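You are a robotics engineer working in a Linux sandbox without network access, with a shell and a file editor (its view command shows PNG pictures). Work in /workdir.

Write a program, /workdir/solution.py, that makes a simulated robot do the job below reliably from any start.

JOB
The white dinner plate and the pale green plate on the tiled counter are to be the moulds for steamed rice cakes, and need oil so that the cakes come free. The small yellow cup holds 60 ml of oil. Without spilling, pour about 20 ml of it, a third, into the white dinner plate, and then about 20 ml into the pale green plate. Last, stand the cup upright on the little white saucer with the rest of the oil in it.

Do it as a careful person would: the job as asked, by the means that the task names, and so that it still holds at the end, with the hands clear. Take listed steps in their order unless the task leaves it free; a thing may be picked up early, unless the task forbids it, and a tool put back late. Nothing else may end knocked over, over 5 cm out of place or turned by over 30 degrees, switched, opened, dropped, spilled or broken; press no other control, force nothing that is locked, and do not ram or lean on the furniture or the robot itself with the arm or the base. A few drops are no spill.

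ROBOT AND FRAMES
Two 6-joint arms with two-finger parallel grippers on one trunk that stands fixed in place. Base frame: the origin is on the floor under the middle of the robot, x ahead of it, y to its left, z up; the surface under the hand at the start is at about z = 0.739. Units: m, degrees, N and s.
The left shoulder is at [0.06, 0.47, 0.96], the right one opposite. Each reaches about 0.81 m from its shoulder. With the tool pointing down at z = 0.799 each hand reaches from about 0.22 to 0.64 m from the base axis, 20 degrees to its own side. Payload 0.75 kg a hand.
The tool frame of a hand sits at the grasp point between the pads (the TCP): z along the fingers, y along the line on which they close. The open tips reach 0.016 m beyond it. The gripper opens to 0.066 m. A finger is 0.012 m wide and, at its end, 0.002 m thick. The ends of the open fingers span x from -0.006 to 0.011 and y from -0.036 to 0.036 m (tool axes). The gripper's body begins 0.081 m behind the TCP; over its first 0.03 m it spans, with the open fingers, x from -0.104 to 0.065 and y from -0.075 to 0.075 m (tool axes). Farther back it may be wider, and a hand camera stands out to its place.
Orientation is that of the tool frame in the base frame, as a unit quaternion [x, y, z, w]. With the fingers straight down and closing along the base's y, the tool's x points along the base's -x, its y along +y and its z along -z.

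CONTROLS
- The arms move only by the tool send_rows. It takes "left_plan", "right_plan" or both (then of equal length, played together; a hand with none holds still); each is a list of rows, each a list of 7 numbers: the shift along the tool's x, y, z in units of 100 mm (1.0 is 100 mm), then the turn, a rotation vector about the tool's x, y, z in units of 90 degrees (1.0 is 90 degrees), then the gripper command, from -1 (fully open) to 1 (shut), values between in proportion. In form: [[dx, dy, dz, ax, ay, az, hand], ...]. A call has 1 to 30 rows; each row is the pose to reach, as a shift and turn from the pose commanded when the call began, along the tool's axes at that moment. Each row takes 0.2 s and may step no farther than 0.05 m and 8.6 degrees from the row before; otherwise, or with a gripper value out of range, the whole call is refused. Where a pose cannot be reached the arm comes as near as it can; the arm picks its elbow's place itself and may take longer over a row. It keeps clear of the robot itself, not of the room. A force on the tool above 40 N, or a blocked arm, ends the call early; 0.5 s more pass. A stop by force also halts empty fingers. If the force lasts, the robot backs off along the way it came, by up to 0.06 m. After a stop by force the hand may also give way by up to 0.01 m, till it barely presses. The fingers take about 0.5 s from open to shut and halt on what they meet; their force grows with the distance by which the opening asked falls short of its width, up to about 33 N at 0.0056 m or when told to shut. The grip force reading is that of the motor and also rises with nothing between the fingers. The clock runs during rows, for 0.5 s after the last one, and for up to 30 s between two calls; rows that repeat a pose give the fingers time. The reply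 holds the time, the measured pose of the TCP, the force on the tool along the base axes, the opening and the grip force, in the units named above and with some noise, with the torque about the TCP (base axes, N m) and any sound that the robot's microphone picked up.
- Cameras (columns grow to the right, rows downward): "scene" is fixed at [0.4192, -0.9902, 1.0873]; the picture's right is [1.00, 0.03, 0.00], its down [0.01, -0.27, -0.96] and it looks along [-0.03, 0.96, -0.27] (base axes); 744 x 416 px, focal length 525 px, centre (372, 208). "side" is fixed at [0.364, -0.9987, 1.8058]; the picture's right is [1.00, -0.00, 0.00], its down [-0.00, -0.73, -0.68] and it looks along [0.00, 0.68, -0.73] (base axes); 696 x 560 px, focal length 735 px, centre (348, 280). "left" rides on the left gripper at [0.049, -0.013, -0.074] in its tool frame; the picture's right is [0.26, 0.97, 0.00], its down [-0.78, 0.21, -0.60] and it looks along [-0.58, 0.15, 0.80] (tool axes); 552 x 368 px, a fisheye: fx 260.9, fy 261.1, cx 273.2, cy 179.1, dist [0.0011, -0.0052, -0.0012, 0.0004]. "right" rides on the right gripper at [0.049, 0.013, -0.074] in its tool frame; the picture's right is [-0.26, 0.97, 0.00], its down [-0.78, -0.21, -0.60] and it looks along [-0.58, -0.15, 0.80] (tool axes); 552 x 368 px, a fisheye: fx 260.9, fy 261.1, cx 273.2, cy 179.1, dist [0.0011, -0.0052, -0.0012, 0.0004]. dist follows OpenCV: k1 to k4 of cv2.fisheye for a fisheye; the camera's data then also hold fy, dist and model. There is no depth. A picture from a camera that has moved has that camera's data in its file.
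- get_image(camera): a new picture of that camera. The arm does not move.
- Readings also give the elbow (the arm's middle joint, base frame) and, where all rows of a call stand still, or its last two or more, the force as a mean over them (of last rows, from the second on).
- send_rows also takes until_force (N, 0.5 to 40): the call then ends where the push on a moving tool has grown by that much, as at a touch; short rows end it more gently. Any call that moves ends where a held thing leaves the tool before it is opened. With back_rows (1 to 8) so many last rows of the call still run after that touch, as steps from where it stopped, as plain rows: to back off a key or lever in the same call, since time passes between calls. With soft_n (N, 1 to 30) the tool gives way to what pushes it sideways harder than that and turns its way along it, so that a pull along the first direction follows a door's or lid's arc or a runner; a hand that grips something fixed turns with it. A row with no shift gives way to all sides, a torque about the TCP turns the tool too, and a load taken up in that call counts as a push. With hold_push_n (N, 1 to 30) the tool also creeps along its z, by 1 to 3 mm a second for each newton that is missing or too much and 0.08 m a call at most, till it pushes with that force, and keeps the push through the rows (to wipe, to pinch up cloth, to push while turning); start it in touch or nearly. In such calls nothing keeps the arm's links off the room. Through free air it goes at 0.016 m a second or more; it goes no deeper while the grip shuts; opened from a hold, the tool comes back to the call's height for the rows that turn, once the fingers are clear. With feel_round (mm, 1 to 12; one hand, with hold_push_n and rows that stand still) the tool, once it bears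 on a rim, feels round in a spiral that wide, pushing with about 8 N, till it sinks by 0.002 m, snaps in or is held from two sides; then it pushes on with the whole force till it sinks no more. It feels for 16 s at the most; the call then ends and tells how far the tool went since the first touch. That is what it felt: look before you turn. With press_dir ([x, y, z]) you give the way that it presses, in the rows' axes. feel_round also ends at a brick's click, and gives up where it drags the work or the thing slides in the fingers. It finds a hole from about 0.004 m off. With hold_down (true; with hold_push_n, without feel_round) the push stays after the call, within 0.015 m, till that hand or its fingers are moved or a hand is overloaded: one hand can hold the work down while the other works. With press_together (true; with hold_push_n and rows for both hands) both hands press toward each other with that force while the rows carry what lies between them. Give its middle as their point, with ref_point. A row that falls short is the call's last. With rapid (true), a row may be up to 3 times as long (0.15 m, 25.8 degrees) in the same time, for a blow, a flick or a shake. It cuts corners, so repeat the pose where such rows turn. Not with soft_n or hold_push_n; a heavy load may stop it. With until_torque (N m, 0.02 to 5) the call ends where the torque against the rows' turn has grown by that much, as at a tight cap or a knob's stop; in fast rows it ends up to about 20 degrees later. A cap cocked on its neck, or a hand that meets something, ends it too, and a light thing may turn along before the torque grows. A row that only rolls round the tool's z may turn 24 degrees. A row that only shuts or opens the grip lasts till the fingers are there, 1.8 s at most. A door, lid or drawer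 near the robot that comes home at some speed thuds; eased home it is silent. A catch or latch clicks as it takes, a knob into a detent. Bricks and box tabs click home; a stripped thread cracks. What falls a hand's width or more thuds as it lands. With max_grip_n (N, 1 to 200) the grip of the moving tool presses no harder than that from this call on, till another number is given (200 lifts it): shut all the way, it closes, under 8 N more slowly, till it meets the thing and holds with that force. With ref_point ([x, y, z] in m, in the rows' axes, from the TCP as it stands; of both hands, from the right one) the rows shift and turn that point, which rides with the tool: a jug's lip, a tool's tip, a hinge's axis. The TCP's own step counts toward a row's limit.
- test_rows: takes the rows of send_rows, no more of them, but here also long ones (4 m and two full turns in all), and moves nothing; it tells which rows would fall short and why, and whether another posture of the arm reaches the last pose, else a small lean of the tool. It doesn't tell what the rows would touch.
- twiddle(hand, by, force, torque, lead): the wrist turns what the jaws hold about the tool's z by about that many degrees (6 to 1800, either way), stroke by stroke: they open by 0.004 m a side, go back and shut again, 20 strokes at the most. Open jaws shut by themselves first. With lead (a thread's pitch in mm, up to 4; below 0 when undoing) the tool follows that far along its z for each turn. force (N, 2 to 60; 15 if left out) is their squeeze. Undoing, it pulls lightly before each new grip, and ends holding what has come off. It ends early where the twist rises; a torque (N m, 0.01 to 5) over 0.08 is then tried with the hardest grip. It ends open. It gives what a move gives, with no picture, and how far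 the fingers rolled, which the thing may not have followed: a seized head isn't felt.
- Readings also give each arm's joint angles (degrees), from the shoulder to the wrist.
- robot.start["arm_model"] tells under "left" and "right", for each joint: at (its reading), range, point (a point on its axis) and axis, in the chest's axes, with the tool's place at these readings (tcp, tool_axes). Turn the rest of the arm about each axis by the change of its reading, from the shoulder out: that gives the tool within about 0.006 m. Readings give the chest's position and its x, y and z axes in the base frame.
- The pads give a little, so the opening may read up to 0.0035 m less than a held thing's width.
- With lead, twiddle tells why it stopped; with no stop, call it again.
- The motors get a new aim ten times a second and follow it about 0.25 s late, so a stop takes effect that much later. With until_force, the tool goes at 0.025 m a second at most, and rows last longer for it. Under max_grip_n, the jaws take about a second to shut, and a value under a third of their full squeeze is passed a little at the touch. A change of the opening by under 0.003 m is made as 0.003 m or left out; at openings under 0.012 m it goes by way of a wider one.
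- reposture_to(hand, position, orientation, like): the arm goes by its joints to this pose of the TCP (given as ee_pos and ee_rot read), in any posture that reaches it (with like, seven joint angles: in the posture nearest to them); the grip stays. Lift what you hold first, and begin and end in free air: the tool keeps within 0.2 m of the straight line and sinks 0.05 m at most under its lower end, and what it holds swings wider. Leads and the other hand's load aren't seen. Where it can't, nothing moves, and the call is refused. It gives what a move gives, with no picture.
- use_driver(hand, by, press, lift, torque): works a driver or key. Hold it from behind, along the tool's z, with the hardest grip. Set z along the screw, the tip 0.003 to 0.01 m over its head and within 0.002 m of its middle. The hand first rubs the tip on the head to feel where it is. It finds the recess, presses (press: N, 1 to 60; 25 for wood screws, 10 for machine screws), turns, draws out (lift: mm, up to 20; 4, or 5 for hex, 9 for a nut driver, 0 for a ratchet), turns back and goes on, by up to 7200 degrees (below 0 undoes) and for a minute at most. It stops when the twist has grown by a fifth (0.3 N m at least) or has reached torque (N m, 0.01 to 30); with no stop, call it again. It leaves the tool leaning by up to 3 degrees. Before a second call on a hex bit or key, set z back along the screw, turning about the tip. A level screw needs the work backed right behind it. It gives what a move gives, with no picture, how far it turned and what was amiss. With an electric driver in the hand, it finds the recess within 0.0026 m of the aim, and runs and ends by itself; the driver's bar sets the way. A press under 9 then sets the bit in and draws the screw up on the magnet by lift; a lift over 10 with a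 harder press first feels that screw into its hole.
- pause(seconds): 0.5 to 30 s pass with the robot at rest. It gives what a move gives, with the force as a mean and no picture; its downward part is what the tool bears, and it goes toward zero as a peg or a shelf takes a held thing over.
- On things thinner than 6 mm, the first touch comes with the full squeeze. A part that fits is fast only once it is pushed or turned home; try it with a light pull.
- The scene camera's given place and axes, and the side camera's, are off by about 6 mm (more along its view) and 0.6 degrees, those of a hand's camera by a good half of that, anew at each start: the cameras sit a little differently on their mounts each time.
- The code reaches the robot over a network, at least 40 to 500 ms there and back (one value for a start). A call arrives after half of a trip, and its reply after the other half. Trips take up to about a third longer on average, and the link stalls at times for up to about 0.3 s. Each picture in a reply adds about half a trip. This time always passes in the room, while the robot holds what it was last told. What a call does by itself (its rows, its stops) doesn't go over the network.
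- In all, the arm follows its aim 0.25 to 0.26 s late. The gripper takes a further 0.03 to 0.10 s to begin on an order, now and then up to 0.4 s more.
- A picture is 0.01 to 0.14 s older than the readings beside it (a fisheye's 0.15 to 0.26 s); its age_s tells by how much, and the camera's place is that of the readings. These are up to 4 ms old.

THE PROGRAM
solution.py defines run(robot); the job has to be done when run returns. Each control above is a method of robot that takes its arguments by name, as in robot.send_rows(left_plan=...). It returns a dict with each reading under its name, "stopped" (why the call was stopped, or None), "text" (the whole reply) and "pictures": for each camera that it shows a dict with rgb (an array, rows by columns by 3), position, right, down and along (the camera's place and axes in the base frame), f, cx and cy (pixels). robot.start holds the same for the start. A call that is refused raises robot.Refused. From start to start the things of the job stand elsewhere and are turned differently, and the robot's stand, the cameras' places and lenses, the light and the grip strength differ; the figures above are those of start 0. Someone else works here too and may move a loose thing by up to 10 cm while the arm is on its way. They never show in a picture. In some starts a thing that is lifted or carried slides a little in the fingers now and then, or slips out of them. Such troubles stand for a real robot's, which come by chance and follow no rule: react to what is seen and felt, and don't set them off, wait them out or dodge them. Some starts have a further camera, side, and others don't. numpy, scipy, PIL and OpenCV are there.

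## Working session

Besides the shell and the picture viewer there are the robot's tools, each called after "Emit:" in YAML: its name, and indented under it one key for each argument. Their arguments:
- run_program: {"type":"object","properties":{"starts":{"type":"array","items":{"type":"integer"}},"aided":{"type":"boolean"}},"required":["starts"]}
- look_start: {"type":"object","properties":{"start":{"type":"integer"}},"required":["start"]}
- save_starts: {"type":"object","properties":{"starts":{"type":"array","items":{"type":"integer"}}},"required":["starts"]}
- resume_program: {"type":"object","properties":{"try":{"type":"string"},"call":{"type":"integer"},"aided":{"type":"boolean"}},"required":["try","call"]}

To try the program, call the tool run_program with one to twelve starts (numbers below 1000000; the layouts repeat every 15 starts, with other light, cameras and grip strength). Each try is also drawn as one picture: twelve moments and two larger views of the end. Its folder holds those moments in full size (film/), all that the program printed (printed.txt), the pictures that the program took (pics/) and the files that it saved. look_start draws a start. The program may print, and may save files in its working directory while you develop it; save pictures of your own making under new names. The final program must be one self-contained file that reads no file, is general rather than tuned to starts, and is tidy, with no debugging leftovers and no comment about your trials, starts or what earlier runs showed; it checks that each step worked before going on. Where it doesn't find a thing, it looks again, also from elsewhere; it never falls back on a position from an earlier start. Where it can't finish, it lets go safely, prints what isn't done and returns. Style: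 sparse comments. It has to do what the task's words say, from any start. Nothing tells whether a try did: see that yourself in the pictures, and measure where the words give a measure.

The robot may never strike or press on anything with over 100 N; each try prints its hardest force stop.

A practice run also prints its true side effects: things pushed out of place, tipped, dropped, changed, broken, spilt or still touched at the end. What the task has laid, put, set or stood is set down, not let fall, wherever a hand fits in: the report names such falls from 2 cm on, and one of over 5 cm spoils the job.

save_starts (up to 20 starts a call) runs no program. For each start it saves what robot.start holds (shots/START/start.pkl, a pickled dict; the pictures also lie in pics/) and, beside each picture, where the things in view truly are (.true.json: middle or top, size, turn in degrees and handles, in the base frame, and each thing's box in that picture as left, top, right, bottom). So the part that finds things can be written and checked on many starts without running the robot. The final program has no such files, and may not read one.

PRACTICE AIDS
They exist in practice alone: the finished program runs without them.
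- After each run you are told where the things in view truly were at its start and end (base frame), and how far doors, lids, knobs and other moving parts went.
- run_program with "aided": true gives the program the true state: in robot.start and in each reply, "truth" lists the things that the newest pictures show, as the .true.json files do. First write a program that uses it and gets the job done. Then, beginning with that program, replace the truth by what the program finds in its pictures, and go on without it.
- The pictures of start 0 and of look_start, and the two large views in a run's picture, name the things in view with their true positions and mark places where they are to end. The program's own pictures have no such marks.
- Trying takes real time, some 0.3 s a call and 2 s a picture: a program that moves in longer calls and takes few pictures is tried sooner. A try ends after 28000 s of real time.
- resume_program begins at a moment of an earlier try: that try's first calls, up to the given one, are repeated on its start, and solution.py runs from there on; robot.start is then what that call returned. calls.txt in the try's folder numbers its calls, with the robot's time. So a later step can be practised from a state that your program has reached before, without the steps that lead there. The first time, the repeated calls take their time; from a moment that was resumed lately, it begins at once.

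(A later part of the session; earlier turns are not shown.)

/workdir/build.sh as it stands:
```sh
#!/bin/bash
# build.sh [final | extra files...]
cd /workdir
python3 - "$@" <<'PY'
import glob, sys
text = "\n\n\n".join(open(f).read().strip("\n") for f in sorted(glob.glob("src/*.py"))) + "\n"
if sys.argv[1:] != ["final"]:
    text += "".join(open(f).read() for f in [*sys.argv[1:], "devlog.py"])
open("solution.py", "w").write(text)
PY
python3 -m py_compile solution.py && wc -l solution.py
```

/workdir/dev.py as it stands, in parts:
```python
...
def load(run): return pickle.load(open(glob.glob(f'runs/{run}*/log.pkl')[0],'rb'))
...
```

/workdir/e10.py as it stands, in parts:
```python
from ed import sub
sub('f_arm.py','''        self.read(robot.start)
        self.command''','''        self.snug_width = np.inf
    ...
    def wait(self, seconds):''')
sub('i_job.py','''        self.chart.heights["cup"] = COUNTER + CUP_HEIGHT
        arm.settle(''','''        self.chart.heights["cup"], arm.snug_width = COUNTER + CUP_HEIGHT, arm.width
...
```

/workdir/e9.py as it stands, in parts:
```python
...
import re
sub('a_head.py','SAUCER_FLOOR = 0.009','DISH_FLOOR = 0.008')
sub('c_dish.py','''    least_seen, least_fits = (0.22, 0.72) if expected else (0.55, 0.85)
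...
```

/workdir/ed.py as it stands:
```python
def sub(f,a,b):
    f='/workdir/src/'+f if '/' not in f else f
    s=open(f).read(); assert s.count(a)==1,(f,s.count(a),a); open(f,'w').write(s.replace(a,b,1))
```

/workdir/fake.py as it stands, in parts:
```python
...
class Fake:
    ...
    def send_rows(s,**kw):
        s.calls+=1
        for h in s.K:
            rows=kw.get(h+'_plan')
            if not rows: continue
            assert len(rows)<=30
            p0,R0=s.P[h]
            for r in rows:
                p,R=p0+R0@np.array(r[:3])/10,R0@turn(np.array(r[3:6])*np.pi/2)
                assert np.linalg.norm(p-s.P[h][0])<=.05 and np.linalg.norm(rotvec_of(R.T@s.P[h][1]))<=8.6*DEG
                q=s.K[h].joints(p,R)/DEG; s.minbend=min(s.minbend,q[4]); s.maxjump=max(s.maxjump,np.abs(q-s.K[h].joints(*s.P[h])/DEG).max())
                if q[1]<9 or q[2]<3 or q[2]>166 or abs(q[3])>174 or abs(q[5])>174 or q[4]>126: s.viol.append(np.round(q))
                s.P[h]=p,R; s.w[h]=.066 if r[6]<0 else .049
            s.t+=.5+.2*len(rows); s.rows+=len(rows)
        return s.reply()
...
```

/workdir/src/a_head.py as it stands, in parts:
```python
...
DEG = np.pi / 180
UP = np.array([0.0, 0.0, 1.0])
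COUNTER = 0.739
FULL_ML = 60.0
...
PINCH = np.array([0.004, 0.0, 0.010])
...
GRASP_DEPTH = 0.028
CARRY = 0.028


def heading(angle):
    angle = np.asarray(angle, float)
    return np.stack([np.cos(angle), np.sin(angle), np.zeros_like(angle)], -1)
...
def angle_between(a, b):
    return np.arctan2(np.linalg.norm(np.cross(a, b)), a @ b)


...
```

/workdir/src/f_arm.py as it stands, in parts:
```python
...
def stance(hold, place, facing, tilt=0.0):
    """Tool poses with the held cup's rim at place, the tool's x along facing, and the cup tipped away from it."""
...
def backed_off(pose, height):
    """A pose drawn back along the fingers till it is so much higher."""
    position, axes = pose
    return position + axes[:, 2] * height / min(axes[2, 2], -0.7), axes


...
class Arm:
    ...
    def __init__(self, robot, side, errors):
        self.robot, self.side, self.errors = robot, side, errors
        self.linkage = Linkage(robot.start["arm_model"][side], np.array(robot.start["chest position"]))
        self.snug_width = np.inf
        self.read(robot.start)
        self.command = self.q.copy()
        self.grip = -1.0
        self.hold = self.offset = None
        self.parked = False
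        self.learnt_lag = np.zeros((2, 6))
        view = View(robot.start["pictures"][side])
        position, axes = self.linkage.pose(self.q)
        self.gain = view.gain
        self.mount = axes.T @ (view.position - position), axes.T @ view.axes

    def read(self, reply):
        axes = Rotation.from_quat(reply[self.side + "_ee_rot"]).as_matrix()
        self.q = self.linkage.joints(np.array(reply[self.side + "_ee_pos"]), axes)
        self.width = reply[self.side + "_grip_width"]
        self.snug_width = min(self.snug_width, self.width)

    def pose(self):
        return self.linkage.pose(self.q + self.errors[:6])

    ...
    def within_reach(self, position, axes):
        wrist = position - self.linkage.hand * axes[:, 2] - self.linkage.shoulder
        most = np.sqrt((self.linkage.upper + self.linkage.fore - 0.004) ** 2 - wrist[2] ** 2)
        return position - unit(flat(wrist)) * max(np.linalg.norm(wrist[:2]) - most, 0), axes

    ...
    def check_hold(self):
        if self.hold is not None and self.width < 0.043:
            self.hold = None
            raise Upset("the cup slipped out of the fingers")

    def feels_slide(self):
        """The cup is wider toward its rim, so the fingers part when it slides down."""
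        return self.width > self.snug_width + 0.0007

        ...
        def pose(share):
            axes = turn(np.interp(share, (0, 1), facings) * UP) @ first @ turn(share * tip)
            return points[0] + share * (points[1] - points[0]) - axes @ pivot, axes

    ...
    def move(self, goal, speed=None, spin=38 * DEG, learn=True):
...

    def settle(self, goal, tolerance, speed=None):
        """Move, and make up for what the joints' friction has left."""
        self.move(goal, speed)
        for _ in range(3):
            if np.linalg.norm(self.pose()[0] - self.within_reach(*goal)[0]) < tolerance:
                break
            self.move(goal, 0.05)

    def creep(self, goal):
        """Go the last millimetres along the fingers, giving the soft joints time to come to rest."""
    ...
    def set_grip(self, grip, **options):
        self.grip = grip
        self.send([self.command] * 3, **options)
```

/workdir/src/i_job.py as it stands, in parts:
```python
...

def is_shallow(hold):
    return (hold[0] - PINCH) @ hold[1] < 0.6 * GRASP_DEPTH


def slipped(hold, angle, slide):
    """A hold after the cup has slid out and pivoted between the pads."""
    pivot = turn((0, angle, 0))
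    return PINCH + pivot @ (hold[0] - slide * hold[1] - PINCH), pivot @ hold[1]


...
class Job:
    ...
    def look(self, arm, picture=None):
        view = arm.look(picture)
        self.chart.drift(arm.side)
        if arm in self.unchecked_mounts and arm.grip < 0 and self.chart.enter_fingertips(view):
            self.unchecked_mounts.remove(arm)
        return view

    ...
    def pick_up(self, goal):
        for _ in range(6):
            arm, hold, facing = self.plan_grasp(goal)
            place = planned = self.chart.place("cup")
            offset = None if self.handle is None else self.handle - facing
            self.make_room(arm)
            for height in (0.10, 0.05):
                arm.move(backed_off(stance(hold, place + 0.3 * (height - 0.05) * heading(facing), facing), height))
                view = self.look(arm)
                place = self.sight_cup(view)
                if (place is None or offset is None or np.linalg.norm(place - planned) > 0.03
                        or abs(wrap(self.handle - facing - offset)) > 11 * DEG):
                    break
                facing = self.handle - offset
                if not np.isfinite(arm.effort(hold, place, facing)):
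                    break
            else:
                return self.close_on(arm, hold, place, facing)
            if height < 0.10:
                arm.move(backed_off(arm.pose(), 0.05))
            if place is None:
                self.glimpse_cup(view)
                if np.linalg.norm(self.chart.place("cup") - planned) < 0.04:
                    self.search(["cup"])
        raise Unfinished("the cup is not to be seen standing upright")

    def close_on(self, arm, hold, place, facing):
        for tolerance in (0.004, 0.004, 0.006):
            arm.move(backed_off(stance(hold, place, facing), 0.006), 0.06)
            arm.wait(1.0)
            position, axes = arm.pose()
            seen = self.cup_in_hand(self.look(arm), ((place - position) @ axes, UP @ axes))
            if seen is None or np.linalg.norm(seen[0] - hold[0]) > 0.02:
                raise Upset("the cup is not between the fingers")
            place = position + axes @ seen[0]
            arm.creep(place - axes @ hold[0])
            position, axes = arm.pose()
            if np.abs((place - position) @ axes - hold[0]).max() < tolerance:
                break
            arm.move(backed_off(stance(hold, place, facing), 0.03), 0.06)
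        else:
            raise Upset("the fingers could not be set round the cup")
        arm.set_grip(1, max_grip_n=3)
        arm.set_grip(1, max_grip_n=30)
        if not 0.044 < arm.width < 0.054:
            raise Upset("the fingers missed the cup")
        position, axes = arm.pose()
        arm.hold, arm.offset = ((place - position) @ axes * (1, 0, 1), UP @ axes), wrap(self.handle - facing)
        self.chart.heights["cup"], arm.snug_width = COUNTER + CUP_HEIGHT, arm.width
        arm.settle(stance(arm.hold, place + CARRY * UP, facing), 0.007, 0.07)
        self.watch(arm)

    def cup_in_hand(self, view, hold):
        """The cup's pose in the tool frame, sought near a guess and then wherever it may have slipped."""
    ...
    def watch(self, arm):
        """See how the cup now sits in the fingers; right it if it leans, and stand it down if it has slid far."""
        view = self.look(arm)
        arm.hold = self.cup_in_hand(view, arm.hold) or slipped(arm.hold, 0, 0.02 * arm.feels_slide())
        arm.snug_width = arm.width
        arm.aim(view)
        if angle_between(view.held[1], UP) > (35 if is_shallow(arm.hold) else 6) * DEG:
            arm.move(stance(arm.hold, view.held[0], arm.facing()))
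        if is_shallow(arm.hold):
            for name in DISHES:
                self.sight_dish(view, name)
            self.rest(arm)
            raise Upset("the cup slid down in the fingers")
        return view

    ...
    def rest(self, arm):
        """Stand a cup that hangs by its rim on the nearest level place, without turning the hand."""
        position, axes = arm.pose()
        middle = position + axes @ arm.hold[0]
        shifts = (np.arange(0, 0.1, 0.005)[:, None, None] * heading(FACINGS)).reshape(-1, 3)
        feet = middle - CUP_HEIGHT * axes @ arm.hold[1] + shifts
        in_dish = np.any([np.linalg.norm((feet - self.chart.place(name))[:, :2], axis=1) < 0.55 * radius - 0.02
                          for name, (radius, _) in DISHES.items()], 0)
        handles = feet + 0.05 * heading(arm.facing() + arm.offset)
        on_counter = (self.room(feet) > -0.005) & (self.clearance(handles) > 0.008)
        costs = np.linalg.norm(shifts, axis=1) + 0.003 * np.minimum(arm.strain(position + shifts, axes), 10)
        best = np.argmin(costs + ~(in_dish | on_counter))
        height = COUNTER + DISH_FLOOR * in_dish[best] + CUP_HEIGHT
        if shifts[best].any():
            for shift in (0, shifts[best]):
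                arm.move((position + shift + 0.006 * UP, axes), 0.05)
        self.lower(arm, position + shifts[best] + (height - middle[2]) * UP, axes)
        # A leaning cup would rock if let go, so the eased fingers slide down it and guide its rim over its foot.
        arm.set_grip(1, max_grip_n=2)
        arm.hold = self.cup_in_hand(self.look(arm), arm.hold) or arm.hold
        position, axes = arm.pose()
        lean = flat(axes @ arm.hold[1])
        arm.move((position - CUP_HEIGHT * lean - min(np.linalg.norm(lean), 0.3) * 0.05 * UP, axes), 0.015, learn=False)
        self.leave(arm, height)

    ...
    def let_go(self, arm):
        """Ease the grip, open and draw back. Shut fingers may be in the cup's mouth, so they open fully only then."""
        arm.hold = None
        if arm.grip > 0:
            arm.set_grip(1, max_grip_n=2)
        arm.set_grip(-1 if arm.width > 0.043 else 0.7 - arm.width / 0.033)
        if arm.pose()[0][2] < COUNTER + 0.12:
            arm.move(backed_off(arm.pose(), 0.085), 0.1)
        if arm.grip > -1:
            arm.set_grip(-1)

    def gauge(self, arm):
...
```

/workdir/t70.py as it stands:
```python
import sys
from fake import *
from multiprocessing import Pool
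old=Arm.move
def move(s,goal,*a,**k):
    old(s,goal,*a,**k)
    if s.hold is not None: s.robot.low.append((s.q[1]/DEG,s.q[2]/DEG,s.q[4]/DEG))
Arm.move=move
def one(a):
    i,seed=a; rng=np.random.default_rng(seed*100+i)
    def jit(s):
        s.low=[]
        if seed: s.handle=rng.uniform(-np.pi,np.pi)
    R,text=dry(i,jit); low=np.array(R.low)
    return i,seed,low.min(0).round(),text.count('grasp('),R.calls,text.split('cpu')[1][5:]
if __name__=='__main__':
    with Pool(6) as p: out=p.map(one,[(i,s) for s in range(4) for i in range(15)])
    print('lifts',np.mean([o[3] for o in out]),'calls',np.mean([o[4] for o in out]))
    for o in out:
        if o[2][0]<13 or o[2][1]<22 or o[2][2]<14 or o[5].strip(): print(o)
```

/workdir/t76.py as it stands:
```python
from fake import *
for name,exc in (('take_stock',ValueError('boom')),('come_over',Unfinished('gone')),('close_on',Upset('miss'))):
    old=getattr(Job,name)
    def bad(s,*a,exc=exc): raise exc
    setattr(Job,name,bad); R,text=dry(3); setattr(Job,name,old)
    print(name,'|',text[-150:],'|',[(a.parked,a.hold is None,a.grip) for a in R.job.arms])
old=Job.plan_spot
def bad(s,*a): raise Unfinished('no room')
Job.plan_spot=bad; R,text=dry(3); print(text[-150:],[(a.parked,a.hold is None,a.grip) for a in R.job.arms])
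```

```bash
cd /workdir && cat > t79.py <<'E'
import sys,glob,re,numpy as np
F,O=[],[]
for d in sorted(x for g in sys.argv[1:] for x in glob.glob(f'runs/{g}_*')):
    L=open(d+'/trace.txt').read().split('\n'); first=False
    for l in L:
        if ' pic ' in l: mode=l.split()[5]
        if 'in hand' in l and 'None' in l and mode=='watch': print(d,l[:100])
        if 'in hand' in l and 'None' not in l:
            a=[np.array(x.split(),float) for x in re.findall(r'\[([^\]]*)\]',l)]
            if mode=='close_on': first=True
            elif mode=='watch':
                ax=lambda v:np.array([*np.radians(v),-np.sqrt(1-np.sum(np.radians(v)**2))])
                ang=np.degrees(np.arccos(min(ax(a[1])@ax(a[3]),1)))
                dep=lambda m,v:(m-[4,0,10])@ax(v)
                r=(np.linalg.norm(a[0]-a[2]),ang,dep(a[2],a[3])-dep(a[0],a[1]),dep(a[0],a[1]))
                (F if first else O).append(r)
                if r[0]>4 or r[1]>4.5: print(d[5:],l.split()[0],'first' if first else 'later',np.round(r,1),a[1],a[3])
                first=False
for X in (F,O):
    X=np.array(X); print(len(X),np.percentile(X,[50,90,97],0).round(1).tolist())
E
python3 t79.py 027 028; grep -n "w 0.04" runs/027_start87/trace.txt | awk '{print $NF}' | sort | uniq -c
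```

```text
027_start89 73 later [ 2.8  4.5 -1.1 29.8] [4.4 0.6] [-0.1  0.5]
027_start89 106 later [ 4.   7.5 -1.6 30.7] [ 6.9 -0.9] [-0.5  0.1]
027_start89 158 later [ 3.   4.7 -1.3 27.8] [-24.2   0.4] [-19.9   0.8]
027_start93 30 later [ 3.3  7.  -1.6 29.5] [-14.1   0.5] [-7.2  0.2]
027_start93 83 later [ 3.   5.9 -0.9 31.5] [ 5.6 -0.4] [-0.3 -0.5]
027_start94 47 later [29.8  5.5 29.7  0.2] [ 4.1 -4. ] [ 0.4 -0. ]
027_start94 178 later [30.2 25.1 26.5 -0.2] [-43.4   1.4] [-23.5   0.7]
027_start94 206 later [25.1 17.8 24.  -0. ] [-38.3   1. ] [-23.5  -0.2]
027_start94 233 first [21.9  8.3 22.4  2.1] [-30.5   1.8] [-23.4  -0.1]
027_start96 154 first [ 4.2  2.1  1.2 20.3] [-38.7  -0.5] [-37.1  -0.5]
027_start97 21 later [18.   8.5 16.  11.8] [ 8.4 -2.1] [ 0.2 -0.1]
027_start97 58 later [ 4.4  4.6 -2.5 32. ] [8.5 1.6] [4.1 0.5]
027_start97 74 later [ 2.9  6.  -1.5 33.5] [14.7  1.1] [8.9 0. ]
027_start97 152 later [ 5.2  6.4 -1.6 25.1] [-35.7   0.1] [-30.5   0.2]
028_start105 23 later [26.9  0.6 26.8  2.4] [ 1.3 -0.1] [0.9 0.4]
028_start99 89 later [ 3.3  6.6 -0.9 34.5] [6.5 0.6] [-0.  -0.2]
87 [[0.4, 0.5, 0.1, 28.0], [1.5, 1.0, 0.5, 30.4], [2.3, 2.2, 0.6, 31.6]]
354 [[0.1, 0.1, -0.0, 29.2], [1.4, 1.9, 0.1, 31.8], [3.2, 4.6, 0.3, 33.2]]
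     18 0.0481
     10 0.0482
     11 0.0484
     13 0.0486
     12 0.0491
```

```bash
cd /workdir && cat > e11.py <<'E'
from ed import sub
sub('a_head.py','''CARRY = 0.028
''','''CARRY = 0.028
# The grip asks for just the opening that gives the full force, so the fingers never snap shut on the cup's rim.
OPEN, FIRM = -1.0, -0.25
LEAST_WIDTH = 0.045
''')
sub('f_arm.py','self.grip = -1.0','self.grip = OPEN')
sub('f_arm.py','self.width < 0.043','self.width < LEAST_WIDTH')
sub('f_arm.py','''    def settle(self, goal, tolerance, speed=None):
        """Move, and make up for what the joints' friction has left."""
        self.move(goal, speed)
        for _ in range(3):
            if np.linalg.norm(self.pose()[0] - self.within_reach(*goal)[0]) < tolerance:
                break
            self.move(goal, 0.05)

''','')
sub('i_job.py','arm.grip < 0 and self.chart','arm.grip == OPEN and self.chart')
sub('i_job.py','''        arm.set_grip(1, max_grip_n=3)
        arm.set_grip(1, max_grip_n=30)
        if not 0.044 < arm.width < 0.054:''','''        arm.set_grip(FIRM, max_grip_n=3)
        arm.set_grip(FIRM, max_grip_n=30)
        if not LEAST_WIDTH < arm.width < 0.054:''')
sub('i_job.py','''        arm.settle(stance(arm.hold, place + CARRY * UP, facing), 0.007, 0.07)
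''','''        # If the cup stays behind, the unloaded arm rises higher than told.
        arm.move(stance(arm.hold, place + (CARRY - 0.006) * UP, facing), 0.07)
''')
sub('i_job.py','''        view = self.look(arm)
        arm.hold = self.cup_in_hand(view, arm.hold) or slipped(arm.hold, 0, 0.02 * arm.feels_slide())
''','''        view, before = self.look(arm), arm.hold
        arm.hold = self.cup_in_hand(view, before) or slipped(before, 0, 0.02 * arm.feels_slide())
''')
sub('i_job.py','''        if is_shallow(arm.hold):
            for name''','''        brimming = self.last_tip is None and (self.oil or FULL_ML) > 0.85 * FULL_ML
        shifted = depth_of(before) - depth_of(arm.hold) > 0.004 or angle_between(before[1], arm.hold[1]) > 10 * DEG
        if is_shallow(arm.hold) or (brimming and shifted):
            for name''')
sub('i_job.py','''def is_shallow(hold):
    return (hold[0] - PINCH) @ hold[1] < 0.6 * GRASP_DEPTH
''','''def depth_of(hold):
    return (hold[0] - PINCH) @ hold[1]


def is_shallow(hold):
    return depth_of(hold) < 0.6 * GRASP_DEPTH
''')
sub('i_job.py','right it if it leans, and stand it down if it has slid far.','right it if it leans, and stand it down if the hold is unsafe.')
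sub('i_job.py','Stand a cup that hangs by its rim on','Stand a cup that has slid in the fingers on')
sub('i_job.py','''        arm.set_grip(1, max_grip_n=2)
        arm.hold = self.cup''','''        arm.set_grip(FIRM, max_grip_n=2)
        arm.hold = self.cup''')
sub('i_job.py','''        """Ease the grip, open and draw back. Shut fingers may be in the cup's mouth, so they open fully only then."""
        arm.hold = None
        if arm.grip > 0:
            arm.set_grip(1, max_grip_n=2)
        arm.set_grip(-1 if arm.width > 0.043 else 0.7 - arm.width / 0.033)
        if arm.pose()[0][2] < COUNTER + 0.12:
            arm.move(backed_off(arm.pose(), 0.085), 0.1)
        if arm.grip > -1:
            arm.set_grip(-1)
''','''        """Ease the grip, open and draw back."""
        arm.hold = None
        if arm.grip == FIRM:
            arm.set_grip(FIRM, max_grip_n=2)
        arm.set_grip(OPEN)
        if arm.pose()[0][2] < COUNTER + 0.12:
            arm.move(backed_off(arm.pose(), 0.085), 0.1)
''')
sub('i_job.py','''                if arm.grip > 0:
                    self.chart.put''','''                if arm.grip == FIRM:
                    self.chart.put''')
sub('/workdir/fake.py','.066 if r[6]<0 else .049','.066 if r[6]<-.9 else .049')
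E
python3 e11.py && ./build.sh && python3 t70.py 2>&1 | tail -8 | cut -c1-220; python3 t76.py 2>&1 | tail -12 | cut -c1-220
python3 - <<'E'
import pickle
L=pickle.load(open('/workdir/runs/027_start87/log.pkl','rb'))
last=None
for e in L:
    if e['kind']=='call' and e['name']=='send_rows' and 'max_grip_n' in e['kw']:
        r=e['reply']; s='left' if 'left_plan' in e['kw'] else 'right'
        print(e['call'],s,e['kw']['max_grip_n'],r['t'],r[s+'_grip_width'],r[s+'_grasp_force'])
E
```

```text
1517 solution.py
lifts 3.216666666666667 calls 104.7
take_stock | 000 c0.0) | rows 137 calls 22 bend 57 jump 10 cpu 0.2  Not done: oil in the dinner plate, oil in the green plate, the cup on the saucer. Reason: boom. | [(True, True, -1.0), (True, True, -1.0)]
come_over | 000 c0.0) | rows 137 calls 22 bend 57 jump 10 cpu 0.2  Not done: oil in the dinner plate, oil in the green plate, the cup on the saucer. Reason: gone. | [(True, True, -1.0), (True, True, -1.0)]
close_on | 130 c0.0) | rows 194 calls 35 bend 66 jump 10 cpu 0.8  Not done: oil in the dinner plate, oil in the green plate, the cup on the saucer. Reason: miss. | [(True, True, -1.0), (True, True, -1.0)]
l8 o130 c0.0) pour(r f-70 c0.0) | rows 240 calls 39 bend 45 jump 10 cpu 0.4  Not done: oil in the green plate, the cup on the saucer. Reason: no room. [(True, True, -1.0), (True, True, -1.0)]
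44 right 3 69.3 0.0499 3.1
45 right 30 70.5 0.0491 27.7
82 right 2 139.2 0.0493 3.4
94 left 3 162.2 0.049 2.6
95 left 30 163.4 0.0482 28.6
145 left 2 277.7 0.0486 3.1
158 right 3 301.4 0.0491 2.9
159 right 30 302.7 0.0484 29.1
174 right 2 325.7 0.0491 3.1
```

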